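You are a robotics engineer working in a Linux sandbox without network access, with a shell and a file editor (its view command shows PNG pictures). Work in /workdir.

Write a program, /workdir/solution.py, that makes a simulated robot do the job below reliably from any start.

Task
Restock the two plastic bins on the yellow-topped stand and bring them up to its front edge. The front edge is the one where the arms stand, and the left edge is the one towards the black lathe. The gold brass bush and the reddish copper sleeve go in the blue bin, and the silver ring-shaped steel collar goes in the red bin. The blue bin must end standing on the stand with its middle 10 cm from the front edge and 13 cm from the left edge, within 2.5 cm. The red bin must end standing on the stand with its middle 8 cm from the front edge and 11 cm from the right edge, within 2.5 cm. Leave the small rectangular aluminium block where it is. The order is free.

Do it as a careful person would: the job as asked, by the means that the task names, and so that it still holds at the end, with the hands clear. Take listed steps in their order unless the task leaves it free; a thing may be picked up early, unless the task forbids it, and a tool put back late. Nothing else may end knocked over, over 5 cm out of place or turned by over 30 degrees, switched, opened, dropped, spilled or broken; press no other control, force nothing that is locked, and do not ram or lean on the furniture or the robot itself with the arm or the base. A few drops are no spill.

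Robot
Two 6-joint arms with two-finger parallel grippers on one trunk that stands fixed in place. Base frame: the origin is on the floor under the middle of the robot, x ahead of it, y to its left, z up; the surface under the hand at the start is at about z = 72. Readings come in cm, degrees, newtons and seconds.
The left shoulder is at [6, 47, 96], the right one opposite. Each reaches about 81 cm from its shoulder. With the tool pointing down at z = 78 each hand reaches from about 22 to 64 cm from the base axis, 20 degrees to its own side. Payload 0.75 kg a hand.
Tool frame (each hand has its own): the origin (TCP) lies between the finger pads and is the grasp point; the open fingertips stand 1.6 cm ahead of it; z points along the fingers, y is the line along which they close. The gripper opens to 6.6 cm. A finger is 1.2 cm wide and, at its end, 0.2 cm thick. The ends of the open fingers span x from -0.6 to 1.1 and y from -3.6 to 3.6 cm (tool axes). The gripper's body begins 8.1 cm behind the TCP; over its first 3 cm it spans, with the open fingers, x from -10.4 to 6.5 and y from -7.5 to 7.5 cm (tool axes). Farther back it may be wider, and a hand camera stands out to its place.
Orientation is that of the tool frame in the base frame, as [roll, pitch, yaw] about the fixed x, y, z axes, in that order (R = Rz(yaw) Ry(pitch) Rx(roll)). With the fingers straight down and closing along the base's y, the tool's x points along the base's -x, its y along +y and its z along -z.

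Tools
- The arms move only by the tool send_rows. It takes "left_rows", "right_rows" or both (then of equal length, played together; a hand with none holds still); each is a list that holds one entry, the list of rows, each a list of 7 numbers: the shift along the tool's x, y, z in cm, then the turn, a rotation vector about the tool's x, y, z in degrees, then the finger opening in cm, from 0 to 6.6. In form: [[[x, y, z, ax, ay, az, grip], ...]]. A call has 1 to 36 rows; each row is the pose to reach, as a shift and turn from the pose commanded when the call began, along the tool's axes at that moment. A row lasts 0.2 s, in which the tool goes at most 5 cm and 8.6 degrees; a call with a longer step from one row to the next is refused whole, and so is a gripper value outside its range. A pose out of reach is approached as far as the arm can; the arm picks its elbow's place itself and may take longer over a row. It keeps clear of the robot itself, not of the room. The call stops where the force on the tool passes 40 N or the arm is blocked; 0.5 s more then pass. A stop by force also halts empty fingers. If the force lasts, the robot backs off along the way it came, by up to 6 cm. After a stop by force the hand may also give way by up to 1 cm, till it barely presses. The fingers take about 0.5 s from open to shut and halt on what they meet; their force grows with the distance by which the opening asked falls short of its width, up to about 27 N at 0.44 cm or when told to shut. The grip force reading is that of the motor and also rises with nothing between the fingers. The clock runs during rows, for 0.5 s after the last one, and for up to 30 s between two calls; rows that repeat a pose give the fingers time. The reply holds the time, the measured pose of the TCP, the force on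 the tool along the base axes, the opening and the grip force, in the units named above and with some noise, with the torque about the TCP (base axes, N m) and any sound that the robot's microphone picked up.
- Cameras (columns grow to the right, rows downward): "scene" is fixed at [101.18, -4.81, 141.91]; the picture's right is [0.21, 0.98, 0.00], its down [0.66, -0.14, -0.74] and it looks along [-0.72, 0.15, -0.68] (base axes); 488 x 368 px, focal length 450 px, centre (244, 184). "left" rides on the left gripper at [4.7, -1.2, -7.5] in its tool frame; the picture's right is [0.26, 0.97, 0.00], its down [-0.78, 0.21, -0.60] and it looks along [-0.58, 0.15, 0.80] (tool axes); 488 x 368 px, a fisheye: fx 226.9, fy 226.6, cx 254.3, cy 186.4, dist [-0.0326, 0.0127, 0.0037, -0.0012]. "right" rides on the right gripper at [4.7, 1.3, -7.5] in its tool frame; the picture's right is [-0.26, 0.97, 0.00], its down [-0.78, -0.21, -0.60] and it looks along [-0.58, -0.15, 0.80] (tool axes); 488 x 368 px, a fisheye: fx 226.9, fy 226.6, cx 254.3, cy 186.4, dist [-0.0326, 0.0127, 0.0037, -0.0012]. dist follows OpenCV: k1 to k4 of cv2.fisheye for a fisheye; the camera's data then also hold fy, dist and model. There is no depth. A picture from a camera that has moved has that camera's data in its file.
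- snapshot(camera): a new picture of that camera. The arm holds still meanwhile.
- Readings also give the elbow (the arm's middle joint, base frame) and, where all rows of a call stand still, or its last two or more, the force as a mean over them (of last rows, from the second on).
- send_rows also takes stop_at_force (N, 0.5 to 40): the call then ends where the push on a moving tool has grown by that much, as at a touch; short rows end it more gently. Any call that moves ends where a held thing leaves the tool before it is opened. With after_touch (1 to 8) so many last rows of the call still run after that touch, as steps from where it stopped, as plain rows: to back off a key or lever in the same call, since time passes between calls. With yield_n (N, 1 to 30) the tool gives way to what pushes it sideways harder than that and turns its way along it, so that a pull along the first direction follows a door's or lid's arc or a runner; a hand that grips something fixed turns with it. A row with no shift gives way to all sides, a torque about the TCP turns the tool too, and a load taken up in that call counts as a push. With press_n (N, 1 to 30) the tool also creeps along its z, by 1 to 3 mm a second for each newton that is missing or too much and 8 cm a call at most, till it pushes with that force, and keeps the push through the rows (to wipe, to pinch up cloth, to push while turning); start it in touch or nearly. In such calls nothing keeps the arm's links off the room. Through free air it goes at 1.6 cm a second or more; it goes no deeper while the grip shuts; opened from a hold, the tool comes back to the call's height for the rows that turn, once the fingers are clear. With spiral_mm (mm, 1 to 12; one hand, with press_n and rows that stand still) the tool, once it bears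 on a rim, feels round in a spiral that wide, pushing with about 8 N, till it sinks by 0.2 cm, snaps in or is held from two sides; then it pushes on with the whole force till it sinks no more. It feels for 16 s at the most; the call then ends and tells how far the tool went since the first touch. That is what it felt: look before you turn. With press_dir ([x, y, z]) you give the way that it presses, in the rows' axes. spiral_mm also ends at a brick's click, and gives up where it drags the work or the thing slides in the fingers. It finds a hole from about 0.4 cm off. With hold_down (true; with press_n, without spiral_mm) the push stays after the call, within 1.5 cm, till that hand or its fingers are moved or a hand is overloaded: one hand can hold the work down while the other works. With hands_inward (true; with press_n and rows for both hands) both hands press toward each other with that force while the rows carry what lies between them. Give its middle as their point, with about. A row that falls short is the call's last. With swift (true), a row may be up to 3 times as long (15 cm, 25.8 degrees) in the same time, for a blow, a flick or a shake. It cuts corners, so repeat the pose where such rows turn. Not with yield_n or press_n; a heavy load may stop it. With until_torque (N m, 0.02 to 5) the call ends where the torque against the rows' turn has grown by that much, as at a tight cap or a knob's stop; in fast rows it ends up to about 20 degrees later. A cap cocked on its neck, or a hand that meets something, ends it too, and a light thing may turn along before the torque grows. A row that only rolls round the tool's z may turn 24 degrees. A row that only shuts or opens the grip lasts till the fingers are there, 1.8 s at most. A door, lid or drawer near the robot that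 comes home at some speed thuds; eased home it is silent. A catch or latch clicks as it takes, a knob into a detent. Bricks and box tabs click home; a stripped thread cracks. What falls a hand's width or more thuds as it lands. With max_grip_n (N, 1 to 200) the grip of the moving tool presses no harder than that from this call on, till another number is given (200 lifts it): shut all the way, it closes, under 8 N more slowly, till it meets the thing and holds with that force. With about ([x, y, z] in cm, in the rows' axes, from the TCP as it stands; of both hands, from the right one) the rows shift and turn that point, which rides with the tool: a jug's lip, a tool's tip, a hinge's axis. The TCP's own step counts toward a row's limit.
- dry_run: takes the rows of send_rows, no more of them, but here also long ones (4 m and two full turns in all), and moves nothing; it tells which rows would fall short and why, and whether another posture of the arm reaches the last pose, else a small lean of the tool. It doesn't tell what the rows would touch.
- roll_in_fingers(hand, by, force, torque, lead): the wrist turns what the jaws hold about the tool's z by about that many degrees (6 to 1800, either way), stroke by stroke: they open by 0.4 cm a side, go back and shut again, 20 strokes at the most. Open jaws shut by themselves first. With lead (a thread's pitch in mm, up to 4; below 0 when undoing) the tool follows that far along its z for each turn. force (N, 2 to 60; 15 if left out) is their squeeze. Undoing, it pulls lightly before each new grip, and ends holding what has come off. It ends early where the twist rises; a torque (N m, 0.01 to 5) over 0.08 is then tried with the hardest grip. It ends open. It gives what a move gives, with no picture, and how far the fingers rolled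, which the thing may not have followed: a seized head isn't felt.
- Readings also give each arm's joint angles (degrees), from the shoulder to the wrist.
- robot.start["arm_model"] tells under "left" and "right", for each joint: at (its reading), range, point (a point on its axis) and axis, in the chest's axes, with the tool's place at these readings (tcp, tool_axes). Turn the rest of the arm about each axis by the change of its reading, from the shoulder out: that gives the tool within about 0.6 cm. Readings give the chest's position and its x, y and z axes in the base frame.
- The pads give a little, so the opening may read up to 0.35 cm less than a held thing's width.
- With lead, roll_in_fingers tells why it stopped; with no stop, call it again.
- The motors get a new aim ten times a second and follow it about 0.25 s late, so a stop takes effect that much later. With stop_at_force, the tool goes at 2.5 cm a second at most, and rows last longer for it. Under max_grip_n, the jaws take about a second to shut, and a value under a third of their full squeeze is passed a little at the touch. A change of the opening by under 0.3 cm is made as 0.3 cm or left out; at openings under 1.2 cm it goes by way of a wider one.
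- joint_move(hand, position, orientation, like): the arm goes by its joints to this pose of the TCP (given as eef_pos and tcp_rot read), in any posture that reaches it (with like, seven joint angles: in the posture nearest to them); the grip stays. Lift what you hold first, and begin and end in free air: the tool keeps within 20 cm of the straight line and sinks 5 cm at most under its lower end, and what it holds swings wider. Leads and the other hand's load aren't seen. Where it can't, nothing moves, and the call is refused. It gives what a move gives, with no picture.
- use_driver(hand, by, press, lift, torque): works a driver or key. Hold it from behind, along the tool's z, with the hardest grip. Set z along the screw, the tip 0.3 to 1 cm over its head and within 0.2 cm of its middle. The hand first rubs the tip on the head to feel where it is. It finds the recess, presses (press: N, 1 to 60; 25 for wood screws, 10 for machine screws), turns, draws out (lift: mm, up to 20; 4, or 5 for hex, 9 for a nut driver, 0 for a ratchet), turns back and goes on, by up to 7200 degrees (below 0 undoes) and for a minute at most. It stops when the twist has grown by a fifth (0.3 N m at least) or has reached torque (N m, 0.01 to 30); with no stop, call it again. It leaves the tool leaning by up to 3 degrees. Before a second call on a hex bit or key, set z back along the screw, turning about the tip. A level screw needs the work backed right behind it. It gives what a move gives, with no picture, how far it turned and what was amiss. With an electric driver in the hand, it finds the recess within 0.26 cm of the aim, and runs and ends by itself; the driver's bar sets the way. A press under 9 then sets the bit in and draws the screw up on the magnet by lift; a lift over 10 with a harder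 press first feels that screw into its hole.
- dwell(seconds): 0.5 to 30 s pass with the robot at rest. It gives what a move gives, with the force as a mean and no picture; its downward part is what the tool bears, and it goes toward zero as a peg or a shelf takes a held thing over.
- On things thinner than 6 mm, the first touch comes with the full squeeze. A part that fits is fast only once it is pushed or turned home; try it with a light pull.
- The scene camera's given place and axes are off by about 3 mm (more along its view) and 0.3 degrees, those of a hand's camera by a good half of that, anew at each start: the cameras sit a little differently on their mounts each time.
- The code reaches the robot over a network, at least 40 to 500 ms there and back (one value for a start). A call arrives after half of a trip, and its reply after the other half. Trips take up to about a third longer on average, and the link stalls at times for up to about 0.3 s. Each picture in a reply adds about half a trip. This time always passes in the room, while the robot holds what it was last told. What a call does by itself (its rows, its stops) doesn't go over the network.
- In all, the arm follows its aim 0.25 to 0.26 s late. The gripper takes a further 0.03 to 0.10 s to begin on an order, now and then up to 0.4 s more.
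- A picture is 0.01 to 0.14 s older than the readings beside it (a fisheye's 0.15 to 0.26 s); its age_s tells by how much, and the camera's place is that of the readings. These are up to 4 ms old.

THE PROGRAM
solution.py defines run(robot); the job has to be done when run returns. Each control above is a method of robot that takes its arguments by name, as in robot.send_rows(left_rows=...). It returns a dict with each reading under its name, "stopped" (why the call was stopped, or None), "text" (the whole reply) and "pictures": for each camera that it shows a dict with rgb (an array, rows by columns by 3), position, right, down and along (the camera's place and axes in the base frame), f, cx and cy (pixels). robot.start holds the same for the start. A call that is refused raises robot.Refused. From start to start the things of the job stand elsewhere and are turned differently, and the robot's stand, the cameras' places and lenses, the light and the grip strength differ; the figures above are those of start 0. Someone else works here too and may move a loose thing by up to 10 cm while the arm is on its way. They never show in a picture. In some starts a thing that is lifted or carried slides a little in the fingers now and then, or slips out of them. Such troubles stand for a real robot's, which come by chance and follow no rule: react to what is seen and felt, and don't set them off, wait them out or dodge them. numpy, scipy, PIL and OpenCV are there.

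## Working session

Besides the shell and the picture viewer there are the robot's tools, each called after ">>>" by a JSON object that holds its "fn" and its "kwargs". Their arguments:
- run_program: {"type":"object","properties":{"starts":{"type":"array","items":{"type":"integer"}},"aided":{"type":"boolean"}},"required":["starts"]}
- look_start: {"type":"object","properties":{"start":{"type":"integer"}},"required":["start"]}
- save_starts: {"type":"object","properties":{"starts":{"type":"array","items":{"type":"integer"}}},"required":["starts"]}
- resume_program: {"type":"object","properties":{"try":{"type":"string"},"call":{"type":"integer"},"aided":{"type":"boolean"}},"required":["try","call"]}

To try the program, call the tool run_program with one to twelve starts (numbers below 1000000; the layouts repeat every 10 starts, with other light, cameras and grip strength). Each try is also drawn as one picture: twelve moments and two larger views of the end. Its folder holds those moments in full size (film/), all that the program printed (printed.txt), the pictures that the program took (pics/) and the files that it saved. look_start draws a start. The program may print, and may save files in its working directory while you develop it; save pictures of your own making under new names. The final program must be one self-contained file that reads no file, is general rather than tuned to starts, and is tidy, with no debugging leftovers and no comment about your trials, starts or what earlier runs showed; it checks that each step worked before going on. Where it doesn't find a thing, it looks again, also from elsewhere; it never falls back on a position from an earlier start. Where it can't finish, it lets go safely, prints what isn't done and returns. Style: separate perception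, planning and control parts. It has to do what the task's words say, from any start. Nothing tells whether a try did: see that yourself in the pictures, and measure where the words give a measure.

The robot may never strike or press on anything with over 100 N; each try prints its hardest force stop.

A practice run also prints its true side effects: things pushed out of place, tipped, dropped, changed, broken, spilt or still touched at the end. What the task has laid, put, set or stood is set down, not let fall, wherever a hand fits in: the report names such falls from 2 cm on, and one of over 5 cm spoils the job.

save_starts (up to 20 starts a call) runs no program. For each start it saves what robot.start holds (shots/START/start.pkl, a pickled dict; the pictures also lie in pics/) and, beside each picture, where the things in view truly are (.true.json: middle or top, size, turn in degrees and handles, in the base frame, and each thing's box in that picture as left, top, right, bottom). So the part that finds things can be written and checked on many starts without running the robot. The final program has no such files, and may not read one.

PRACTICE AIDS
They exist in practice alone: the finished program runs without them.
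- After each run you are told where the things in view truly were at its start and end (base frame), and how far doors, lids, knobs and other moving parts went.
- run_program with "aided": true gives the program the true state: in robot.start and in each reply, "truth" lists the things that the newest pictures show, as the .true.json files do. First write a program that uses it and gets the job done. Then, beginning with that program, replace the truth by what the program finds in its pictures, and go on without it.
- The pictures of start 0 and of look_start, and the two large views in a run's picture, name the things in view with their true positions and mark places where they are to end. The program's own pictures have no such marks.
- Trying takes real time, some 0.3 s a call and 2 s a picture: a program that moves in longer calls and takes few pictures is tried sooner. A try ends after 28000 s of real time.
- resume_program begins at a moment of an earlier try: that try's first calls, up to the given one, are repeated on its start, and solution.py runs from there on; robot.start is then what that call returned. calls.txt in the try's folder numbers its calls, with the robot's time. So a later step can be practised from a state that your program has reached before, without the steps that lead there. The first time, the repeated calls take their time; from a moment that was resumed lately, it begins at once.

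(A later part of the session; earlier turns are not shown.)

>>> {"fn": "run_program", "kwargs": {"starts": [1100,9988,8877,5544,141,252,363,485,596,609,718,824], "aided": true}}

```text
start 1100: the program ran to its end; ended at 280 s after 185 calls; force stops 0; side effects: none; picture: runs/013_start1100/film.png
truly, at the start (base frame, cm): brass bush middle [42.9, 9.8, 73.2], turned -102.0 degrees; tray top [47.4, -6.5, 72.4], turned 0.0 degrees; copper sleeve middle [35.5, 22.0, 73.6], turned 169.0 degrees; steel collar middle [30.6, -10.9, 72.9], turned 76.0 degrees; tray top [50.0, 24.2, 72.4], turned 0.0 degrees; parts bin middle [47.4, -6.5, 76.0], turned 0.0 degrees; yellow stand top top [40.0, 5.0, 72.0], turned -90.0 degrees; parts bin middle [50.0, 24.2, 75.5], turned 0.0 degrees; aluminium block middle [56.0, 11.8, 73.0], turned -90.0 degrees
truly, at the end (base frame, cm): brass bush middle [30.6, 16.2, 73.6], turned -99.0 degrees; tray top [29.2, 17.7, 72.4], turned 0.0 degrees; copper sleeve middle [28.3, 22.8, 74.0], turned 132.0 degrees; steel collar middle [29.1, -8.4, 73.3], turned 138.0 degrees; tray top [28.0, -8.7, 72.4], turned 1.0 degrees; parts bin middle [29.2, 17.7, 76.0], turned 0.0 degrees; yellow stand top top [40.0, 5.0, 72.0], turned -90.0 degrees; parts bin middle [28.0, -8.7, 75.5], turned 1.0 degrees
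Both bins are stocked and stand at the front edge.

start 9988: the program ran to its end; ended at 340 s after 229 calls; force stops 0; side effects: none; picture: runs/013_start9988/film.png
truly, at the start (base frame, cm): brass bush middle [34.7, 11.6, 73.2], turned -144.0 degrees; tray top [54.0, -3.6, 72.4], turned 0.0 degrees; copper sleeve middle [39.3, 7.1, 73.6], turned -163.0 degrees; steel collar middle [41.1, 13.2, 72.9], turned 27.0 degrees; tray top [57.0, 25.4, 72.4], turned 0.0 degrees; parts bin middle [54.0, -3.6, 76.0], turned 0.0 degrees; yellow stand top top [45.0, 10.0, 72.0], turned -90.0 degrees; parts bin middle [57.0, 25.4, 75.5], turned 0.0 degrees; aluminium block middle [57.5, 11.5, 73.0], turned -90.0 degrees
truly, at the end (base frame, cm): brass bush middle [33.2, 23.0, 73.6], turned -111.0 degrees; tray top [35.4, 22.1, 72.4], turned 0.0 degrees; copper sleeve middle [38.6, 17.8, 74.0], turned -157.0 degrees; steel collar middle [33.4, -3.4, 73.3], turned 55.0 degrees; parts bin middle [35.4, 22.1, 76.0], turned 0.0 degrees; yellow stand top top [45.0, 10.0, 72.0], turned -90.0 degrees; parts bin middle [33.4, -3.7, 75.5], turned 1.0 degrees
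Looking again: the steel collar isn't where it was seen
Looking again: the right arm was stopped: stopped in row 6 (right hand): the held thing left the tool; the commanded pose is now the measured one
Both bins are stocked and stand at the front edge.

start 8877: the program ran to its end; ended at 446 s after 254 calls; force stops 0; side effects: none; picture: runs/013_start8877/film.png
truly, at the start (base frame, cm): brass bush middle [27.5, 3.6, 73.2], turned 10.0 degrees; tray top [53.9, -2.9, 72.4], turned 0.0 degrees; copper sleeve middle [22.9, 18.4, 73.6], turned 143.0 degrees; steel collar middle [35.5, 3.1, 72.9], turned 140.0 degrees; tray top [55.4, 22.6, 72.4], turned 0.0 degrees; parts bin middle [53.9, -2.9, 76.0], turned 0.0 degrees; yellow stand top top [40.0, 5.0, 72.0], turned -90.0 degrees; parts bin middle [55.4, 22.6, 75.5], turned 0.0 degrees; aluminium block middle [56.0, 10.9, 73.0], turned -90.0 degrees
truly, at the end (base frame, cm): brass bush middle [28.3, 13.1, 73.6], turned -47.0 degrees; tray top [30.1, 17.2, 72.4], turned -1.0 degrees; copper sleeve middle [29.5, 20.7, 74.0], turned 73.0 degrees; steel collar middle [29.4, -8.9, 73.3], turned 167.0 degrees; tray top [28.3, -9.0, 72.4], turned 0.0 degrees; parts bin middle [30.1, 17.2, 76.0], turned -1.0 degrees; yellow stand top top [40.0, 5.0, 72.0], turned -90.0 degrees; parts bin middle [28.3, -9.0, 75.5], turned 0.0 degrees
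Looking again: the steel collar isn't where it was seen
Looking again: the right arm was stopped: stopped in row 10 (right hand): the held thing left the tool; the commanded pose is now the measured one
Looking again: the right arm was stopped: stopped in row 5 (right hand): the held thing left the tool; the commanded pose is now the measured one
Both bins are stocked and stand at the front edge.

start 5544: the program ran to its end; ended at 671 s after 479 calls; force stops 0; side effects: none; picture: runs/013_start5544/film.png
truly, at the start (base frame, cm): brass bush middle [39.2, 27.2, 73.2], turned -110.0 degrees; tray top [62.2, -9.9, 72.4], turned 0.0 degrees; copper sleeve middle [42.4, 5.5, 73.6], turned -138.0 degrees; steel collar middle [39.7, -8.0, 72.9], turned -133.0 degrees; tray top [62.1, 20.6, 72.4], turned 0.0 degrees; parts bin middle [62.2, -9.9, 76.0], turned 0.0 degrees; yellow stand top top [50.0, 5.0, 72.0], turned -90.0 degrees; parts bin middle [62.1, 20.6, 75.5], turned 0.0 degrees; aluminium block middle [62.3, 6.5, 73.0], turned -90.0 degrees
truly, at the end (base frame, cm): brass bush middle [40.1, 21.2, 73.6], turned 81.0 degrees; tray top [40.0, 17.0, 72.4], turned 0.0 degrees; copper sleeve middle [43.1, 14.9, 74.0], turned -171.0 degrees; steel collar middle [37.1, -10.1, 73.3], turned -144.0 degrees; parts bin middle [40.0, 17.0, 76.0], turned 0.0 degrees; yellow stand top top [50.0, 5.0, 72.0], turned -90.0 degrees; parts bin middle [37.9, -9.2, 75.5], turned 0.0 degrees
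Looking again: the steel collar isn't where it was seen
Looking again: the red bin isn't where it was expected
Looking again: the right arm was stopped: stopped in row 10 (right hand): the held thing left the tool; the commanded pose is now the measured one
Both bins are stocked and stand at the front edge.

start 141: the program ran to its end; ended at 299 s after 193 calls; force stops 0; side effects: none; picture: runs/013_start141/film.png
truly, at the start (base frame, cm): brass bush middle [36.9, 21.1, 73.2], turned 155.0 degrees; tray top [50.5, 2.1, 72.4], turned 0.0 degrees; copper sleeve middle [30.2, 25.0, 73.6], turned -59.0 degrees; steel collar middle [42.7, 15.9, 72.9], turned 105.0 degrees; tray top [55.7, 28.8, 72.4], turned 0.0 degrees; parts bin middle [50.5, 2.1, 76.0], turned 0.0 degrees; yellow stand top top [45.0, 10.0, 72.0], turned -90.0 degrees; parts bin middle [55.7, 28.8, 75.5], turned 0.0 degrees; aluminium block middle [61.0, 16.2, 73.0], turned -90.0 degrees
truly, at the end (base frame, cm): brass bush middle [37.2, 21.7, 73.6], turned 150.0 degrees; tray top [35.0, 22.0, 72.4], turned -1.0 degrees; copper sleeve middle [32.1, 25.7, 74.0], turned -14.0 degrees; steel collar middle [32.1, -3.7, 73.3], turned -179.0 degrees; tray top [32.9, -3.7, 72.4], turned 1.0 degrees; parts bin middle [35.0, 22.0, 76.0], turned -1.0 degrees; yellow stand top top [45.0, 10.0, 72.0], turned -90.0 degrees; parts bin middle [32.9, -3.7, 75.5], turned 1.0 degrees
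Both bins are stocked and stand at the front edge.

start 252: the program ran to its end; ended at 304 s after 211 calls; force stops 0; side effects: none; picture: runs/013_start252/film.png
truly, at the start (base frame, cm): brass bush middle [27.5, -1.6, 73.2], turned -146.0 degrees; tray top [56.4, -11.1, 72.4], turned 0.0 degrees; copper sleeve middle [36.4, 3.2, 73.6], turned -113.0 degrees; steel collar middle [43.6, -7.5, 72.9], turned 119.0 degrees; tray top [54.6, 15.0, 72.4], turned 0.0 degrees; parts bin middle [56.4, -11.1, 76.0], turned 0.0 degrees; yellow stand top top [45.0, 5.0, 72.0], turned -90.0 degrees; parts bin middle [54.6, 15.0, 75.5], turned 0.0 degrees; aluminium block middle [61.0, 3.2, 73.0], turned -90.0 degrees
truly, at the end (base frame, cm): brass bush middle [32.2, 13.6, 73.6], turned 154.0 degrees; tray top [35.4, 17.0, 72.4], turned 0.0 degrees; copper sleeve middle [38.9, 14.9, 74.0], turned -152.0 degrees; steel collar middle [34.8, -7.7, 73.3], turned 163.0 degrees; tray top [32.9, -8.9, 72.4], turned 0.0 degrees; parts bin middle [35.4, 17.0, 76.0], turned 0.0 degrees; yellow stand top top [45.0, 5.0, 72.0], turned -90.0 degrees; parts bin middle [32.9, -8.9, 75.5], turned 0.0 degrees
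Looking again: the left hand doesn't line up with the steel collar
Both bins are stocked and stand at the front edge.

start 363: the program ran to its end; ended at 333 s after 230 calls; force stops 0; side effects: none; picture: runs/013_start363/film.png
truly, at the start (base frame, cm): brass bush middle [30.0, -5.7, 73.2], turned -92.0 degrees; tray top [48.9, -15.8, 72.4], turned 0.0 degrees; copper sleeve middle [39.0, 5.0, 73.6], turned 5.0 degrees; steel collar middle [38.6, -1.9, 72.9], turned 137.0 degrees; tray top [52.3, 16.4, 72.4], turned 0.0 degrees; parts bin middle [48.9, -15.8, 76.0], turned 0.0 degrees; yellow stand top top [45.0, 0.0, 72.0], turned -90.0 degrees; parts bin middle [52.3, 16.4, 75.5], turned 0.0 degrees; aluminium block middle [58.0, 1.5, 73.0], turned -90.0 degrees
truly, at the end (base frame, cm): brass bush middle [34.6, 9.9, 73.6], turned -97.0 degrees; tray top [34.9, 12.0, 72.4], turned 1.0 degrees; copper sleeve middle [36.9, 15.8, 74.0], turned -5.0 degrees; steel collar middle [34.4, -13.6, 73.3], turned 175.0 degrees; parts bin middle [34.9, 12.0, 76.0], turned 1.0 degrees; yellow stand top top [45.0, 0.0, 72.0], turned -90.0 degrees; parts bin middle [33.4, -13.9, 75.5], turned 1.0 degrees
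Looking again: the right arm was stopped: stopped in row 9 (right hand): the held thing left the tool; the commanded pose is now the measured one
Looking again: the left arm was stopped: stopped in row 8 (left hand): the held thing left the tool; the commanded pose is now the measured one
Both bins are stocked and stand at the front edge.

start 485: the program ran to its end; ended at 318 s after 201 calls; force stops 0; side effects: none; picture: runs/013_start485/film.png
truly, at the start (base frame, cm): brass bush middle [37.8, 5.9, 73.2], turned 27.0 degrees; tray top [57.4, -12.8, 72.4], turned 0.0 degrees; copper sleeve middle [31.9, -4.2, 73.6], turned -80.0 degrees; steel collar middle [39.2, -12.9, 72.9], turned 148.0 degrees; tray top [62.4, 20.3, 72.4], turned 0.0 degrees; parts bin middle [57.4, -12.8, 76.0], turned 0.0 degrees; yellow stand top top [50.0, 5.0, 72.0], turned -90.0 degrees; parts bin middle [62.4, 20.3, 75.5], turned 0.0 degrees
truly, at the end (base frame, cm): brass bush middle [42.5, 15.7, 73.6], turned -11.0 degrees; tray top [39.8, 17.1, 72.4], turned 0.0 degrees; copper sleeve middle [36.6, 13.8, 74.0], turned -110.0 degrees; steel collar middle [37.5, -8.1, 73.3], turned -146.0 degrees; tray top [38.0, -9.3, 72.4], turned 0.0 degrees; parts bin middle [39.8, 17.1, 76.0], turned 0.0 degrees; yellow stand top top [50.0, 5.0, 72.0], turned -90.0 degrees; parts bin middle [38.0, -9.3, 75.5], turned 0.0 degrees
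Looking again: the copper sleeve isn't where it was seen
Both bins are stocked and stand at the front edge.

start 596: the program ran to its end; ended at 428 s after 299 calls; force stops 0; side effects: none; picture: runs/013_start596/film.png
truly, at the start (base frame, cm): brass bush middle [36.4, 4.1, 73.2], turned -125.0 degrees; tray top [58.9, -14.5, 72.4], turned 0.0 degrees; copper sleeve middle [43.9, 7.9, 73.6], turned -29.0 degrees; steel collar middle [30.9, -11.8, 72.9], turned 64.0 degrees; tray top [57.9, 12.5, 72.4], turned 0.0 degrees; parts bin middle [58.9, -14.5, 76.0], turned 0.0 degrees; yellow stand top top [45.0, -5.0, 72.0], turned -90.0 degrees; parts bin middle [57.9, 12.5, 75.5], turned 0.0 degrees; aluminium block middle [61.0, -0.6, 73.0], turned -90.0 degrees
truly, at the end (base frame, cm): brass bush middle [40.4, -1.3, 73.6], turned 103.0 degrees; tray top [34.7, 6.8, 72.4], turned 0.0 degrees; copper sleeve middle [32.6, 9.2, 74.0], turned -3.0 degrees; steel collar middle [34.5, -17.7, 73.3], turned 137.0 degrees; tray top [33.3, -18.9, 72.4], turned 1.0 degrees; parts bin middle [34.7, 6.8, 76.0], turned 0.0 degrees; yellow stand top top [45.0, -5.0, 72.0], turned -90.0 degrees; parts bin middle [33.3, -18.9, 75.5], turned 1.0 degrees
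Looking again: the right arm was stopped: stopped in row 8 (right hand): the held thing left the tool; the commanded pose is now the measured one
Looking again: the right arm was stopped: stopped in row 10 (right hand): the held thing left the tool; the commanded pose is now the measured one
Looking again: the brass bush isn't in the blue bin
Looking again: the brass bush isn't in the blue bin
Both bins are stocked and stand at the front edge.

start 609: the program ran to its end; ended at 299 s after 208 calls; force stops 0; side effects: none; picture: runs/013_start609/film.png
truly, at the start (base frame, cm): brass bush middle [27.8, 27.5, 73.2], turned -135.0 degrees; tray top [47.7, -11.6, 72.4], turned 0.0 degrees; copper sleeve middle [28.8, 11.3, 73.6], turned 177.0 degrees; steel collar middle [23.1, 3.0, 72.9], turned -100.0 degrees; tray top [50.2, 20.9, 72.4], turned 0.0 degrees; parts bin middle [47.7, -11.6, 76.0], turned 0.0 degrees; yellow stand top top [40.0, 5.0, 72.0], turned -90.0 degrees; parts bin middle [50.2, 20.9, 75.5], turned 0.0 degrees; aluminium block middle [56.0, 9.0, 73.0], turned -90.0 degrees
truly, at the end (base frame, cm): brass bush middle [26.8, 20.2, 73.6], turned -90.0 degrees; tray top [28.9, 17.0, 72.4], turned 0.0 degrees; copper sleeve middle [32.0, 18.5, 74.0], turned 135.0 degrees; steel collar middle [27.5, -8.8, 73.3], turned -103.0 degrees; tray top [28.2, -9.0, 72.4], turned 0.0 degrees; parts bin middle [28.9, 17.0, 76.0], turned 0.0 degrees; yellow stand top top [40.0, 5.0, 72.0], turned -90.0 degrees; parts bin middle [28.2, -9.0, 75.5], turned 0.0 degrees
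Looking again: the copper sleeve isn't where it was seen
Both bins are stocked and stand at the front edge.

start 718: the program ran to its end; ended at 383 s after 264 calls; force stops 0; side effects: none; picture: runs/013_start718/film.png
truly, at the start (base frame, cm): brass bush middle [34.7, 11.6, 73.2], turned -144.0 degrees; tray top [54.0, -3.6, 72.4], turned 0.0 degrees; copper sleeve middle [39.3, 7.1, 73.6], turned -163.0 degrees; steel collar middle [41.1, 13.2, 72.9], turned 27.0 degrees; tray top [57.0, 25.4, 72.4], turned 0.0 degrees; parts bin middle [54.0, -3.6, 76.0], turned 0.0 degrees; yellow stand top top [45.0, 10.0, 72.0], turned -90.0 degrees; parts bin middle [57.0, 25.4, 75.5], turned 0.0 degrees; aluminium block middle [57.5, 11.5, 73.0], turned -90.0 degrees
truly, at the end (base frame, cm): brass bush middle [32.0, 27.5, 73.6], turned -1.0 degrees; tray top [35.4, 22.2, 72.4], turned -1.0 degrees; copper sleeve middle [37.4, 17.9, 74.0], turned 133.0 degrees; steel collar middle [33.4, -3.4, 73.3], turned 23.0 degrees; tray top [33.1, -3.7, 72.4], turned 1.0 degrees; parts bin middle [35.4, 22.2, 76.0], turned -1.0 degrees; yellow stand top top [45.0, 10.0, 72.0], turned -90.0 degrees; parts bin middle [33.1, -3.7, 75.5], turned 1.0 degrees
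Looking again: the steel collar isn't where it was seen
Looking again: the right arm was stopped: stopped in row 10 (right hand): the held thing left the tool; the commanded pose is now the measured one
Both bins are stocked and stand at the front edge.

start 824: the program ran to its end; ended at 369 s after 242 calls; force stops 0; side effects: none; picture: runs/013_start824/film.png
truly, at the start (base frame, cm): brass bush middle [39.2, 27.2, 73.2], turned -110.0 degrees; tray top [62.2, -9.9, 72.4], turned 0.0 degrees; copper sleeve middle [42.4, 5.5, 73.6], turned -138.0 degrees; steel collar middle [39.7, -8.0, 72.9], turned -133.0 degrees; tray top [62.1, 20.6, 72.4], turned 0.0 degrees; parts bin middle [62.2, -9.9, 76.0], turned 0.0 degrees; yellow stand top top [50.0, 5.0, 72.0], turned -90.0 degrees; parts bin middle [62.1, 20.6, 75.5], turned 0.0 degrees
truly, at the end (base frame, cm): brass bush middle [39.6, 19.8, 73.6], turned -147.0 degrees; tray top [39.8, 16.8, 72.4], turned -1.0 degrees; copper sleeve middle [42.8, 14.5, 74.0], turned -176.0 degrees; steel collar middle [38.3, -7.7, 73.3], turned -74.0 degrees; parts bin middle [39.8, 16.8, 76.0], turned -1.0 degrees; parts bin middle [37.8, -9.0, 75.5], turned -1.0 degrees
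Both bins are stocked and stand at the front edge.
```

```bash
cd /workdir; ls; ls dev src; wc -l src/*; cat dev/build.sh; ls tries 2>/dev/null | tail -15
```

```text
dev
pics
runs
shots
solution.py
src
start0
v
dev:
an.py
build.sh
col.py
dbg_tail.py
drops.py
ed.py
eva.py
evb.py
evs.py
evz.py
exp_base.py
exp_stop.py
faults.py
feat.pkl
feat.py
final_v1.py
fr.py
lag.py
lib.py
mont.py
pv.py
res.py
seq.py
sol.py
t1.py
t2.py
t3.py
tail.py
tr.py

src:
a_model.py
b_perception.py
c_planning.py
d_control.py
e_job.py
  291 src/a_model.py
  428 src/b_perception.py
  541 src/c_planning.py
  254 src/d_control.py
  240 src/e_job.py
 1754 total
#!/bin/bash
cd /workdir; cat src/[a-e]_*.py > dev/sol.py
if [ "$1" = dbg ]; then cat dev/sol.py dev/dbg_tail.py > solution.py; fi
if [ "$1" = final ]; then cp dev/sol.py solution.py; fi
```

```bash
cd /workdir; cat src/a_model.py src/b_perception.py
```

```text
"""Restock the two bins on the yellow stand and bring them up to its front edge.

The program looks, plans one step, carries it out and looks again, until the
pictures show the job done. Lengths are in cm and angles in radians, in the
base frame, unless a name says otherwise.
"""
from contextlib import suppress
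from dataclasses import dataclass, field, replace
from functools import lru_cache
from itertools import combinations, product
from operator import itemgetter

import cv2
import numpy as np
from scipy import ndimage
from scipy.sparse.csgraph import dijkstra
from scipy.spatial import ConvexHull
from scipy.spatial.distance import cdist
from scipy.spatial.transform import Rotation

# =============================================================================
# Shapes of the things and of the robot
# =============================================================================

DEG = np.pi / 180
UP = np.array([0.0, 0.0, 1.0])

TOP = 72.0                                  # height of the stand's top
STAND_SIZE = (40.0, 50.0, 2.2)
BIN_SIZES = {"blue": (16.0, 20.0, 8.0), "red": (12.0, 16.0, 7.0)}
WALL = 0.4                                  # thickness of a bin's walls and floor
BLOCK_SIZE = (3.8, 4.8, 2.0)
PART_SIZES = {                              # radius, radius of the bore, length
    "brass bush": (1.2, 0.62, 2.4),
    "copper sleeve": (1.1, 0.82, 3.2),
    "steel collar": (1.8, 0.68, 1.8),
}
CHAMFER = 0.05
HOMES = {"brass bush": "blue", "copper sleeve": "blue", "steel collar": "red"}
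GOALS = {                                   # from the front edge, side (+1 is left), from that side
    "blue": (10.0, +1, 13.0),
    "red": (8.0, -1, 11.0),
}

SIDES = {"left": +1, "right": -1}
SHOULDERS = {hand: np.array([6.0, 47.0 * side, 96.0]) for hand, side in SIDES.items()}
UPPER_ARM, FOREARM, HAND_LENGTH = 30.6, 30.0, 20.0
FULL_OPENING = 6.6
TIP = 1.65                                  # the fingertips, along the tool's z
PAD_MIDDLE = 0.3                            # the fingers' centre line, along the tool's x


def wrap(angle, period=2 * np.pi):
    return (angle + period / 2) % period - period / 2


def heading(yaw):
    return np.stack([np.cos(yaw), np.sin(yaw), np.zeros(np.shape(yaw))], axis=-1)


def about_z(yaw):
    return np.column_stack([heading(yaw), heading(yaw + np.pi / 2), UP])


def unit(vectors):
    return vectors / (np.linalg.norm(vectors, axis=-1, keepdims=True) + 1e-12)


def grid(xs, ys, z=0.0):
    """Points on a level plane, indexed [x, y]."""
    x, y = np.meshgrid(xs, ys, indexing="ij")
    return np.stack([x, y, np.full(x.shape, z)], axis=-1)


def span(half, step):
    """Values from about -half to half, zero among them."""
    count = int(half / step + 1e-6)
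    return np.arange(-count, count + 1) * step


@dataclass(frozen=True, eq=False)
class Frame:
    """A rigid pose: an origin, and axes as columns."""
    origin: np.ndarray = field(default_factory=lambda: np.zeros(3))
    axes: np.ndarray = field(default_factory=lambda: np.eye(3))

    def to_world(self, points):
        return np.asarray(points) @ self.axes.T + self.origin

    def to_local(self, points):
        return (np.asarray(points) - self.origin) @ self.axes

    def __matmul__(self, other):
        return Frame(self.to_world(other.origin), self.axes @ other.axes)

    def inverse(self):
        return Frame(-self.origin @ self.axes, self.axes.T)

    def nudged(self, change):
        """Shifted by change[:3] and turned in place by the rotation vector change[3:]."""
        turn = Rotation.from_rotvec(change[3:]).as_matrix()
        return Frame(self.origin + change[:3], turn @ self.axes)

    def change_to(self, other):
        turn = Rotation.from_matrix(other.axes @ self.axes.T).as_rotvec()
        return np.concatenate([other.origin - self.origin, turn])


@dataclass(frozen=True, eq=False)
class Box:
    """An upright box; foot is the middle of its underside."""
    name: str
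    size: tuple
    foot: np.ndarray
    yaw: float = 0.0

    @property
    def half(self):
        return np.array(self.size) / 2

    @property
    def top(self):
        return self.foot[2] + self.size[2]

    @property
    def frame(self):
        return Frame(self.foot + UP * self.size[2] / 2, about_z(self.yaw))

    def gap(self, points):
        """Level distance from the footprint, negative inside it."""
        out = np.abs(self.frame.to_local(points)[..., :2]) - self.half[:2]
        return np.linalg.norm(np.maximum(out, 0), axis=-1) + np.minimum(out.max(axis=-1), 0)

    def walls_hide(self, eye, points):
        """Whether the line of sight to each point passes through a side of the box."""
        start = self.frame.to_local(eye)
        ray = self.frame.to_local(points) - start + 1e-9
        hidden = np.zeros(ray.shape[:-1], bool)
        for half in (self.half[:2], self.half[:2] - WALL):
            low, high = (-half - start[:2]) / ray[..., :2], (half - start[:2]) / ray[..., :2]
            enter, leave = np.minimum(low, high).max(axis=-1), np.maximum(low, high).min(axis=-1)
            for t in (enter, leave):
                below_rim = start[2] + t * ray[..., 2] < self.half[2]
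                hidden |= (enter < leave) & (t > 0) & (t < 1) & below_rim
        return hidden

    def outline(self, eye, step, silhouette_only=False):
        """Points on the edges that show from eye, with tangents and outward directions."""
        frame, half, basis = self.frame, self.half, np.eye(3)
        local_eye = frame.to_local(eye)
        rows = []
        for along, sign_a, sign_b in product(range(3), (-1, 1), (-1, 1)):
            a, b = (along + 1) % 3, (along + 2) % 3
            faces = int(sign_a * local_eye[a] > half[a]) + int(sign_b * local_eye[b] > half[b])
            if faces == 1 or (faces == 2 and not silhouette_only):
                out = sign_a * basis[a] + sign_b * basis[b]
                rows += [(out * half + t * basis[along], basis[along], out)
                         for t in span(half[along] - 0.3, step)]
        points, tangents, outward = np.array(rows).reshape(-1, 3, 3).transpose(1, 0, 2)
        return frame.to_world(points), tangents @ frame.axes.T, outward @ frame.axes.T


@dataclass(frozen=True, eq=False)
class Part:
    """A short tube, on end or lying along yaw; foot is the point under its middle."""
    name: str
    foot: np.ndarray
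    yaw: float = 0.0
    lying: bool = False

    @property
    def radius(self):
        return PART_SIZES[self.name][0]

    @property
    def length(self):
        return PART_SIZES[self.name][2]

    @property
    def top(self):
        return self.foot[2] + (2 * self.radius if self.lying else self.length)

    @property
    def frame(self):
        """At the middle, with z along the bore."""
        axes = about_z(self.yaw)
        middle = self.foot + UP * (self.top - self.foot[2]) / 2
        return Frame(middle, axes[:, [1, 2, 0]] if self.lying else axes)

    def gap(self, points):
        """Level distance from the footprint, negative inside it."""
        if self.lying:
            return Box(self.name, (self.length, 2 * self.radius, 0), self.foot, self.yaw).gap(points)
        return np.linalg.norm((points - self.foot)[..., :2], axis=-1) - self.radius

    def outline(self, eye, step):
        """Points on the rims and flanks that show from eye, with tangents and outward directions."""
        radius, bore, length = self.radius - CHAMFER, PART_SIZES[self.name][1], self.length
        frame = self.frame
        local_eye = frame.to_local(eye)
        facing = np.arctan2(local_eye[1], local_eye[0])
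        graze = np.arccos(min(1.0, radius / (np.hypot(*local_eye[:2]) + 1e-9)))
        rows = []
        for end, ring in product((-1, 1), (radius, bore)):
            angles = np.linspace(-np.pi, np.pi, int(2 * np.pi * ring / step), endpoint=False)
            if end * local_eye[2] < length / 2:
                angles = angles[(np.abs(angles) < graze) & (ring == radius)]
            out = heading(facing + angles)
            rows.append([ring * out + UP * end * length / 2, heading(facing + angles + np.pi / 2), out])
        for angle in (facing - graze, facing + graze) if graze > 0 else ():
            flank = radius * heading(angle) + UP * span(length / 2 - 0.2, step)[:, None]
            rows.append(np.broadcast_arrays(flank, UP, heading(angle)))
        points, tangents, outward = np.concatenate(rows, axis=1)
        return frame.to_world(points), tangents @ frame.axes.T, outward @ frame.axes.T


PLATFORM = Box("platform", (45.0, 120.0, 6.0), np.array([-5.0, 0.0, 77.4]))   # the arms stand on it


@dataclass
class World:
    """Where the things were last seen, and which grasps of them have failed."""
    stand: Box = None
    block: Box = None
    bins: dict = field(default_factory=dict)
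    parts: dict = field(default_factory=dict)
    failed: list = field(default_factory=list)

    def bin_at(self, point):
        return next((name for name, box in self.bins.items() if box.gap(point) < 0), None)

    def parts_in(self, colour):
        """The names of the parts in a bin or, with None, of those on the bare stand."""
        return [name for name, part in self.parts.items() if self.bin_at(part.foot) == colour]

    def forget_parts(self, colour):
        for name in self.parts_in(colour):
            del self.parts[name]

    def put_bin(self, box):
        """Notes a bin's new place; what is in it comes along."""
        before = self.bins.get(box.name, box)
        box = replace(box, yaw=before.yaw + wrap(box.yaw - before.yaw, np.pi))
        motion = box.frame @ before.frame.inverse()
        for name in self.parts_in(box.name):
            self.parts[name] = replace(self.parts[name], foot=motion.to_world(self.parts[name].foot))
        self.bins[box.name] = box

    def missing(self):
        names = [name for name in (*BIN_SIZES, *PART_SIZES) if name not in {**self.bins, **self.parts}]
        return names + ["block"] * (self.block is None)

    def is_stocked(self, name):
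        return name in self.parts and self.bin_at(self.parts[name].foot) == HOMES[name]

    def loose_parts(self):
        return [name for name in self.parts if not self.is_stocked(name)]

    def goal(self, colour):
        from_front, side, from_side = GOALS[colour]
        half = self.stand.half
        return self.stand.frame.to_world([from_front - half[0], side * (half[1] - from_side), half[2]])

    def miss(self, colour):
        return np.linalg.norm((self.bins[colour].foot - self.goal(colour))[:2])


def block_of_points(xs, ys, zs):
    return np.array(list(product(xs, ys, zs)), float)


@lru_cache
def gripper_pieces(opening):
    """The gripper as convex sets of points in the tool frame: finger slices, rail and cameras."""
    levels = (TIP, 0.5, -1.0, -2.3, -3.6, -5.0, -6.2, -7.2, -8.1)
    pieces = []
    for side in (-1, 1):
        slices = []
        for z in levels:
            across = np.array([-1.0, 0.0, 1.0])
            pad = across * np.interp(z, (-5.2, TIP), (2.7, 0.5))
            back = across * np.interp(z, (-5.2, -3.6, TIP), (2.7, 1.8, 0.5))
            thickness = np.interp(z, (-4.5, TIP), (2.3, 0.2))
            slices.append(np.vstack([
                block_of_points(PAD_MIDDLE + pad, [side * opening / 2], [z]),
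                block_of_points(PAD_MIDDLE + back, [side * (opening / 2 + thickness)], [z])]))
        pieces += [np.vstack(pair) for pair in zip(slices, slices[1:])]
    pieces += [block_of_points((-2.5, 0.3, 3.1), (y - 1.5, y + 1.5), (-8.1, -11)) for y in span(6, 3)]
    pieces.append(block_of_points((-10.4, -7.5, -4.5), (-2.4, 2.4), (-8.1, -13.5)))
    pieces.append(block_of_points((4.3, 6.5), (-2.2, 2.2), (-7.2, -9.5)))
    return pieces


# =============================================================================
# Perception
# =============================================================================

FISHEYE_RADIUS = 240                        # px; outside this circle the picture is black
SCENE_DOUBT = np.array([0.4] * 3 + [0.35 * DEG] * 3)
HAND_DOUBT = np.array([0.5] * 3 + [2.5 * DEG] * 3)
BOX_DOUBT = np.array([2.0, 2.0, 6 * DEG])
COLOUR_LEVEL = 0.5                          # a colour map passes this on its own thing
TINTS = {"blue": (-0.7, -0.3, 1.0), "red": (1.0, -1.0, 0.0), "stand": (0.0, 1.0, -1.0)}
FAINT_EDGE = 0.15
TURN_HANDICAP = 0.03                        # a shape that may be turned fits that much better by chance
SAME_POSTURE = 0.12                         # another posture has to fit that much better
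PLAIN_VIEW = 0.5                            # share of an outline that has to show
FOUND = 0.23                                # least score of a small thing
FOUND_AS_EXPECTED = 0.16                    # in the bin where it is known to be
FOUND_AGAIN = 0.09                          # from close by, where it has just been seen
EDGE_SEARCHES = ((0.13, 1.5), (0.08, 1.0), (0.05, 0.6), (0.03, 0.3), (0.02, 0.1), (0.02, 0.1))


def camera_frame(picture):
    u, _, vt = np.linalg.svd(np.column_stack([picture["right"], picture["down"], picture["along"]]))
    return Frame(np.array(picture["position"], float), u @ vt)


def colour_cast(picture):
    """The tint of the greys in a picture."""
    rgb = cv2.GaussianBlur(np.asarray(picture["rgb"], np.float32), (0, 0), 1.0)
    low, high = rgb.min(axis=-1), rgb.max(axis=-1)
    greys = rgb[(low > 25) & (high < 230) & (low > 0.68 * high)]
    if len(greys) < 500:
        return np.ones(3, np.float32)
    return np.median(greys / greys.mean(axis=-1, keepdims=True), axis=0)


def sample(image, pixels):
    """Bilinear samples of an image at (column, row) positions; zero outside it."""
    flat = (pixels.reshape(-1, 2) - 0.5).astype(np.float32)
    sheet = np.zeros((len(flat) // 512 + 1, 512, 2), np.float32)
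    sheet.reshape(-1, 2)[:len(flat)] = np.clip(flat, -10, 5000)
    values = cv2.remap(image, sheet, None, cv2.INTER_LINEAR).reshape(-1, *image.shape[2:])
    return values[:len(flat)].reshape(pixels.shape[:-1] + image.shape[2:])


class View:
    """One picture, with its camera, colour maps, edges, and the pixels that the robot leaves open."""

    def __init__(self, picture, frame, cast, robot_pieces):
        self.frame = frame
        self.focal = np.array([picture["f"], picture.get("fy", picture["f"])])
        self.centre = np.array([picture["cx"], picture["cy"]])
        self.fisheye = picture["dist"] if picture.get("model") == "fisheye" else None
        self.doubt = SCENE_DOUBT if self.fisheye is None else HAND_DOUBT
        self.rgb = (np.asarray(picture["rgb"]) / cast).astype(np.float32)
        r, g, b = cv2.split(np.sqrt(self.rgb + 10))
        self.tones = cv2.merge([(r + g + b) / 3, 1.2 * (r - g), 1.2 * ((r + g) / 2 - b)])
        self.open = self._open_pixels(robot_pieces)
        self.maps = self._colour_maps()
        self.evidence = {name: self._evidence(name) for name in self.maps}
        self._edges = {}

    def _open_pixels(self, robot_pieces):
        mask = np.full(self.rgb.shape[:2], self.fisheye is None, np.uint8)
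< truncated lines 357-438 >
...re that a box covers, less what it covers wrongly, summed."""
    total = 0.0
    for view in views:
        points = box.outline(view.frame.origin, 1.0)[0]
        points = points[view.frame.to_local(points)[:, 2] > 0]
        if len(points) > 2:
            evidence, covered = view.evidence[box.name], np.zeros_like(view.open)
            cv2.fillConvexPoly(covered, cv2.convexHull(view.project(points).astype(np.int32)), 1.0)
            total += max(np.sum(evidence * covered) / (np.sum(evidence > 0) + 2000), -1.0)
    return total


def locate_box(views, name, size, foot_z, yaws, expected=None):
    """Coarse pose of a coloured box, or None; the expected pose holds unless another is clearly better."""
    boxes = [*footprints(views, name, size, foot_z, yaws), *filter(None, [expected])]
    return max(boxes, key=lambda box: explained(views, box) + 0.15 * (box is expected), default=None)


def colour_ends(view, name, lines):
    """How clearly the named colour ends at each place along lines of pixels."""
    usable = sample(view.open, lines) > 0.99
    for colour in BIN_SIZES if name == "stand" else ():
        usable &= sample(view.maps[colour], lines) < COLOUR_LEVEL
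    kernel = np.array([1, 2, 3, 2, 0, -2, -3, -2, -1]) / 8
    drop = ndimage.correlate1d(sample(view.maps[name], lines), kernel)
    steepness = ndimage.correlate1d(sample(view.rgb, lines) @ TINTS[name], kernel)
    crest = np.maximum(steepness, 0) / (ndimage.maximum_filter1d(np.abs(steepness), 13) + 1)
    usable = (drop > 0) & ndimage.minimum_filter1d(usable, 11, mode="constant")
    return usable * crest * ndimage.maximum_filter1d(drop, 5)


def match_silhouette(view, box, bins, angle, distance):
    """Searches across a box's silhouette, as far as angle and distance say, for its colour's end.

    Returns the matched points in the box's frame, their normals, the pixels found and the search's pitch.
    """
    others = [other for other in bins if other.name != box.name]
    points, tangents, outward = box.outline(view.frame.origin, max(box.size) / 30, silhouette_only=True)
    pixels, normals = view.project(points), view.normals(points, tangents, outward)
    pitch = (angle * view.focal[0] + distance * view.scale(points)) / 20
    across = np.arange(-24, 25)
    ends = colour_ends(view, box.name, pixels[:, None] + normals[:, None] * np.outer(pitch, across)[..., None])
    peak = np.clip((ends * (1 - 0.4 * (across / 20) ** 2)).argmax(axis=1), 1, len(across) - 2)
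    before, at, after = (ends[np.arange(len(peak)), peak + k] for k in (-1, 0, 1))
    offset = across[peak] + np.clip((after - before) / (4 * at - 2 * before - 2 * after + 1e-6), -1, 1)
    good = view.sees(points, others) & (np.minimum(before, after) > 0.13)
    found = pixels + normals * (pitch * offset)[:, None]
    return box.frame.to_local(points[good]), normals[good], found[good], pitch[good]


def align(views, boxes, movable):
    """Fits the views' cameras (in place) and the movable boxes to the silhouettes; returns the boxes."""
    boxes = dict(boxes)
    cameras, origins = [view.frame for view in views], {name: boxes[name] for name in movable}
    doubt = np.concatenate([view.doubt for view in views] + [BOX_DOUBT] * len(movable))
    slots = {name: 6 * len(views) + 3 * k + np.arange(3) for k, name in enumerate(movable)}

    def apply(change):
        for k, view in enumerate(views):
            view.frame = cameras[k].nudged(change[6 * k:6 * k + 6])
        for name, box in origins.items():
            dx, dy, turn = change[slots[name]]
            boxes[name] = replace(box, foot=box.foot + [dx, dy, 0], yaw=box.yaw + turn)

    def misfit(change, matches):
        apply(change)
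        return np.concatenate([
            np.sum((view.project(boxes[name].frame.to_world(local)) - found) * normals, axis=1) / pitch
            for view, name, (local, normals, found, pitch) in matches])

    change = np.zeros(len(doubt))
    for angle, distance in EDGE_SEARCHES:
        bins = [box for name, box in boxes.items() if name in BIN_SIZES]
        matches = [(view, name, match_silhouette(view, box, bins, angle, distance))
                   for view in views for name, box in boxes.items()]
        residual = misfit(change, matches)
        slopes = np.column_stack([(misfit(change + 0.01 * probe, matches) - residual) / 0.01
                                  for probe in np.diag(doubt)])
        update = np.zeros(len(doubt))
        for width in (12, 6, 3, 2, 2):
            weights = 0.05 / (1 + ((residual + slopes @ update) / width) ** 2) ** 2
            update = -np.linalg.solve(slopes.T * weights @ slopes + np.eye(len(doubt)),
                                      slopes.T * weights @ residual + change / doubt)
        change += update * doubt
        apply(change)
    return boxes


def find_stand(views):
    stand = locate_box(views, "stand", STAND_SIZE, TOP - STAND_SIZE[2], span(20 * DEG, 4 * DEG))
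    if stand is None:
        return None
    boxes = {"stand": stand, **locate_bins(views, {})}
    return align(views, boxes, list(boxes))["stand"]


def locate_bins(views, expected):
    found = {colour: locate_box(views, colour, size, TOP, span(90 * DEG, 6 * DEG), expected.get(colour))
             for colour, size in BIN_SIZES.items()}
    return {colour: box for colour, box in found.items() if box is not None}


def share_in_view(view, box, bins):
    points = box.outline(view.frame.origin, 1.0, silhouette_only=True)[0]
    return view.sees(points, [other for other in bins if other is not box]).sum() / max(len(points), 1)


def find_bins(views, world):
    """The bins; one that is mostly hidden stays where it was. The views' cameras are trued on the way."""
    bins = locate_bins(views, world.bins)
    movable = [colour for colour, box in bins.items() if box is not world.bins.get(colour)
               or max(share_in_view(view, box, bins.values()) for view in views) > 0.4]
    boxes = align(views, {"stand": world.stand, **bins}, movable)
    return {colour: boxes[colour] for colour in bins}


# ---- The parts and the block ------------------------------------------------

class OutlineJudge:
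    """Tells how well a small thing's outline lies on the edges that one view shows."""

    def __init__(self, view, world):
        self.view, self.bins = view, list(world.bins.values())
        floors = [replace(box, size=(box.size[0] - 2 * WALL, box.size[1] - 2 * WALL, WALL))
                  for box in self.bins]
        self.free = view.open.copy()
        for box in [world.stand, *self.bins, *floors]:
            points = box.outline(view.frame.origin, 0.2)[0]
            points = points[view.sees(points + 0.3 * unit(view.frame.origin - points), self.bins)]
            for pixel, scale in zip(view.project(points).astype(int), view.scale(points)):
                cv2.circle(self.free, pixel.tolist(), int(2 + 0.15 * scale), 0, -1)

    def edges_near(self, point):
        scale = self.view.scale(point)
        return self.view.edges(0.7 if scale < 9 else 1.1 if scale < 16 else 1.7)

    def shows(self, points):
        return self.view.sees(points, self.bins) & (sample(self.free, self.view.project(points)) > 0.5)

    def unrest(self, cells, spread):
        """How much edges of all directions gather round each cell, and how well it is seen."""
        shown = self.shows(cells).astype(np.float32)
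        below = np.append(self.view.frame.origin[:2], TOP)
        edges = sample(self.edges_near(below), self.view.project(cells)) * shown[..., None]
        strength = cv2.GaussianBlur(np.linalg.norm(edges, axis=-1), (0, 0), spread)
        one_way = np.linalg.norm(cv2.GaussianBlur(edges, (0, 0), spread), axis=-1)
        return strength - one_way, cv2.GaussianBlur(shown, (0, 0), spread)

    def match(self, thing, shifts):
        """For each shift of the thing, the matched share of its outline; and the share in view."""
        view = self.view
        points, tangents, outward = thing.outline(view.frame.origin, 0.25)
        seen = view.sees(points, self.bins)
        if not seen.any():
            return np.zeros(shifts.shape[:-1]), np.zeros(shifts.shape[:-1])
        points = points[seen]
        nx, ny = view.normals(points, tangents[seen], outward[seen]).T
        pixels = view.project(points)
        slopes = np.array([view.project(points + 0.1 * axis) - pixels for axis in np.eye(3)]) / 0.1
        moved = (pixels + np.tensordot(shifts, slopes, axes=1)).astype(np.float32)
        edges, free = sample(self.edges_near(thing.foot), moved), sample(self.free, moved)
        agreement = edges[..., 0] * (nx * nx - ny * ny) + edges[..., 1] * 2 * nx * ny
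        return (agreement * free).sum(axis=-1) / len(seen), free.sum(axis=-1) / len(seen)

    def body(self, thing):
        """The share of a thing's image that is unlike its surroundings, and that share's colour."""
        view = self.view
        points = thing.outline(view.frame.origin, 0.25)[0]
        pixels, scale = view.project(points[view.sees(points, self.bins)]), view.scale(thing.foot)
        sides = ConvexHull(pixels, qhull_options="QJ").equations
        cells = pixels.mean(axis=0) + scale * grid(span(4, 0.2), span(4, 0.2))[..., :2]
        cells = cells[sample(view.open, cells) > 0.99]
        outside = (cells @ sides[:, :2].T + sides[:, 2]).max(axis=1) / scale
        inner, around = cells[outside < -0.1], cells[(outside > 0.35) & (outside < 0.9)]
        if min(len(inner), len(around)) < 10:
            return np.zeros(4)
        unlike = np.percentile(cdist(sample(view.tones, inner), sample(view.tones, around)), 10, axis=1)
        weights = np.clip(unlike - 0.5, 0, 1) / len(inner)
        return np.append(weights.sum(), weights @ sample(view.rgb, inner))


def settle(judges, thing, reach, step, rise=0.0):
    """Shifts a thing, by reach sideways and rise upward at most, to its best match; returns (score, thing)."""
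    shifts = np.stack([grid(span(reach, step), span(reach, step), z) for z in span(rise, step)])
    matched, seen, heaviest = 0.0, 0.0, 0.0
    for judge in judges:
        weight = judge.view.scale(thing.foot)
        match, share = judge.match(thing, shifts)
        matched, seen, heaviest = matched + weight * match, seen + weight * share, max(heaviest, weight)
    scores = matched / (seen + 0.25 * heaviest)
    best = np.unravel_index(scores.argmax(), scores.shape)
    return scores[best], replace(thing, foot=thing.foot + shifts[best])


def hue_fit(name, rgb, in_red_bin):
    """Up to 1: how well a colour suits the named thing. Bright steel mirrors the red bin."""
    r, g, b = np.array(rgb) / (rgb[0] + 1e-9)
    warmth = g - b if in_red_bin else max(r - g, g - b)
    if name == "block":
        return 1.0
    if name == "steel collar":
        return np.interp(warmth, (0.10, 0.22), (1.0, 0.4))
    likelier = "copper sleeve" if r - g > 0.83 * (g - b) else "brass bush"
    return np.interp(warmth, (0.02, 0.14), (0.4, 1.0)) * (1.0 if name == likelier else 0.75)


def credibility(judges, thing):
    """From 0 to 1: the thing is in plain view, stands out, and has the hue of its metal."""
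    shares = [judge.match(thing, np.zeros(3))[1] for judge in judges]
    witnesses = [(share, judge) for share, judge in zip(shares, judges) if share > PLAIN_VIEW]
    if not witnesses:
        return 0.0
    weights = [share * judge.view.scale(thing.foot) for share, judge in witnesses]
    unlike, *rgb = np.average([judge.body(thing) for _, judge in witnesses], axis=0, weights=weights)
    in_red_bin = any(box.name == "red" and box.gap(thing.foot) < 0 for box in judges[0].bins)
    return min(unlike / 0.8, 1.0) * hue_fit(thing.name, rgb, in_red_bin)


def postures(name, foot, yaws):
    """The ways in which the named small thing can rest at foot, each as a list of its turns."""
    if name == "block":
        return [[Box(name, BLOCK_SIZE, foot, yaw) for yaw in yaws]]
    return [[Part(name, foot)], [Part(name, foot, yaw, lying=True) for yaw in yaws]]


def best_fit(judges, guesses, reach):
    """The best pose within reach of some guesses, as (score, thing)."""
    _, thing = max((settle(judges, guess, reach, 0.2) for guess in guesses), key=itemgetter(0))
    turns = span(10 * DEG, 5 * DEG) if len(guesses) > 1 else [0.0]
    fits = [settle(judges, replace(thing, yaw=thing.yaw + turn), 0.3, 0.06) for turn in turns]
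    score, thing = max(fits, key=itemgetter(0))
    return (score - TURN_HANDICAP * (len(turns) > 1)) * credibility(judges, thing), thing


def resting_height(world, point):
    return TOP + (WALL if world.bin_at(point) else 0.0)


def likely_spots(judges, world):
    """Places on the stand and in the bins where something small seems to be."""
    step = 0.25
    half = world.stand.half
    cells = world.stand.frame.to_world(grid(span(half[0] + 2, step), span(half[1] + 2, step), half[2] + 2))
    unrest, shown = np.sum([judge.unrest(cells, 1.2 / step) for judge in judges], axis=0)
    unrest /= shown + 0.3
    peaks = (unrest == ndimage.maximum_filter(unrest, int(2.5 / step))) & (unrest > 0.02)
    spots = cells[peaks][np.argsort(-unrest[peaks])[:8]]
    return [np.append(spot[:2], resting_height(world, spot)) for spot in spots]


def can_rest(world, thing):
    in_a_wall = any(abs(box.gap(thing.foot)) <= 0.5 for box in world.bins.values())
    return world.stand.gap(thing.foot) < 0 and not in_a_wall


def overlap(a, b):
    return a.gap(b.foot) + b.gap(a.foot) < np.linalg.norm(a.foot - b.foot) - 0.5


def find_small_things(views, world, expected=()):
    """The parts and the block that the views show, by name; the expected ones need less proof."""
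    judges = [OutlineJudge(view, world) for view in views]
    spots, yaws = likely_spots(judges, world), np.arange(8) * np.pi / 8
    choices = []
    for name in (*PART_SIZES, "block"):
        fits = [best_fit(judges, guesses, 2.0) for spot in spots for guesses in postures(name, spot, yaws)]
        least = FOUND_AS_EXPECTED if name in expected else FOUND
        choices.append([(least, None)] + [fit for fit in fits if fit[0] > least and can_rest(world, fit[1])])
    for fits in sorted(product(*choices), key=lambda fits: -sum(score for score, _ in fits)):
        things = [thing for _, thing in fits if thing is not None]
        if not any(overlap(a, b) for a, b in combinations(things, 2)):
            return {thing.name: thing for thing in things}


def find_again(view, world, part, reach):
    """A part's pose from a close view, if it is still within reach of where it was; or None."""
    judges = [OutlineJudge(view, world)]
    foot = np.append(part.foot[:2], resting_height(world, part.foot))
    yaws = part.yaw + np.arange(24) * np.pi / 24
    fits = [best_fit(judges, guesses, reach) for guesses in postures(part.name, foot, yaws)]
    score, found = max(fits, key=lambda fit: fit[0] + SAME_POSTURE * (fit[1].lying == part.lying))
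    return settle(judges, found, 0.4, 0.08, rise=0.5)[1] if score > FOUND_AGAIN else None
```

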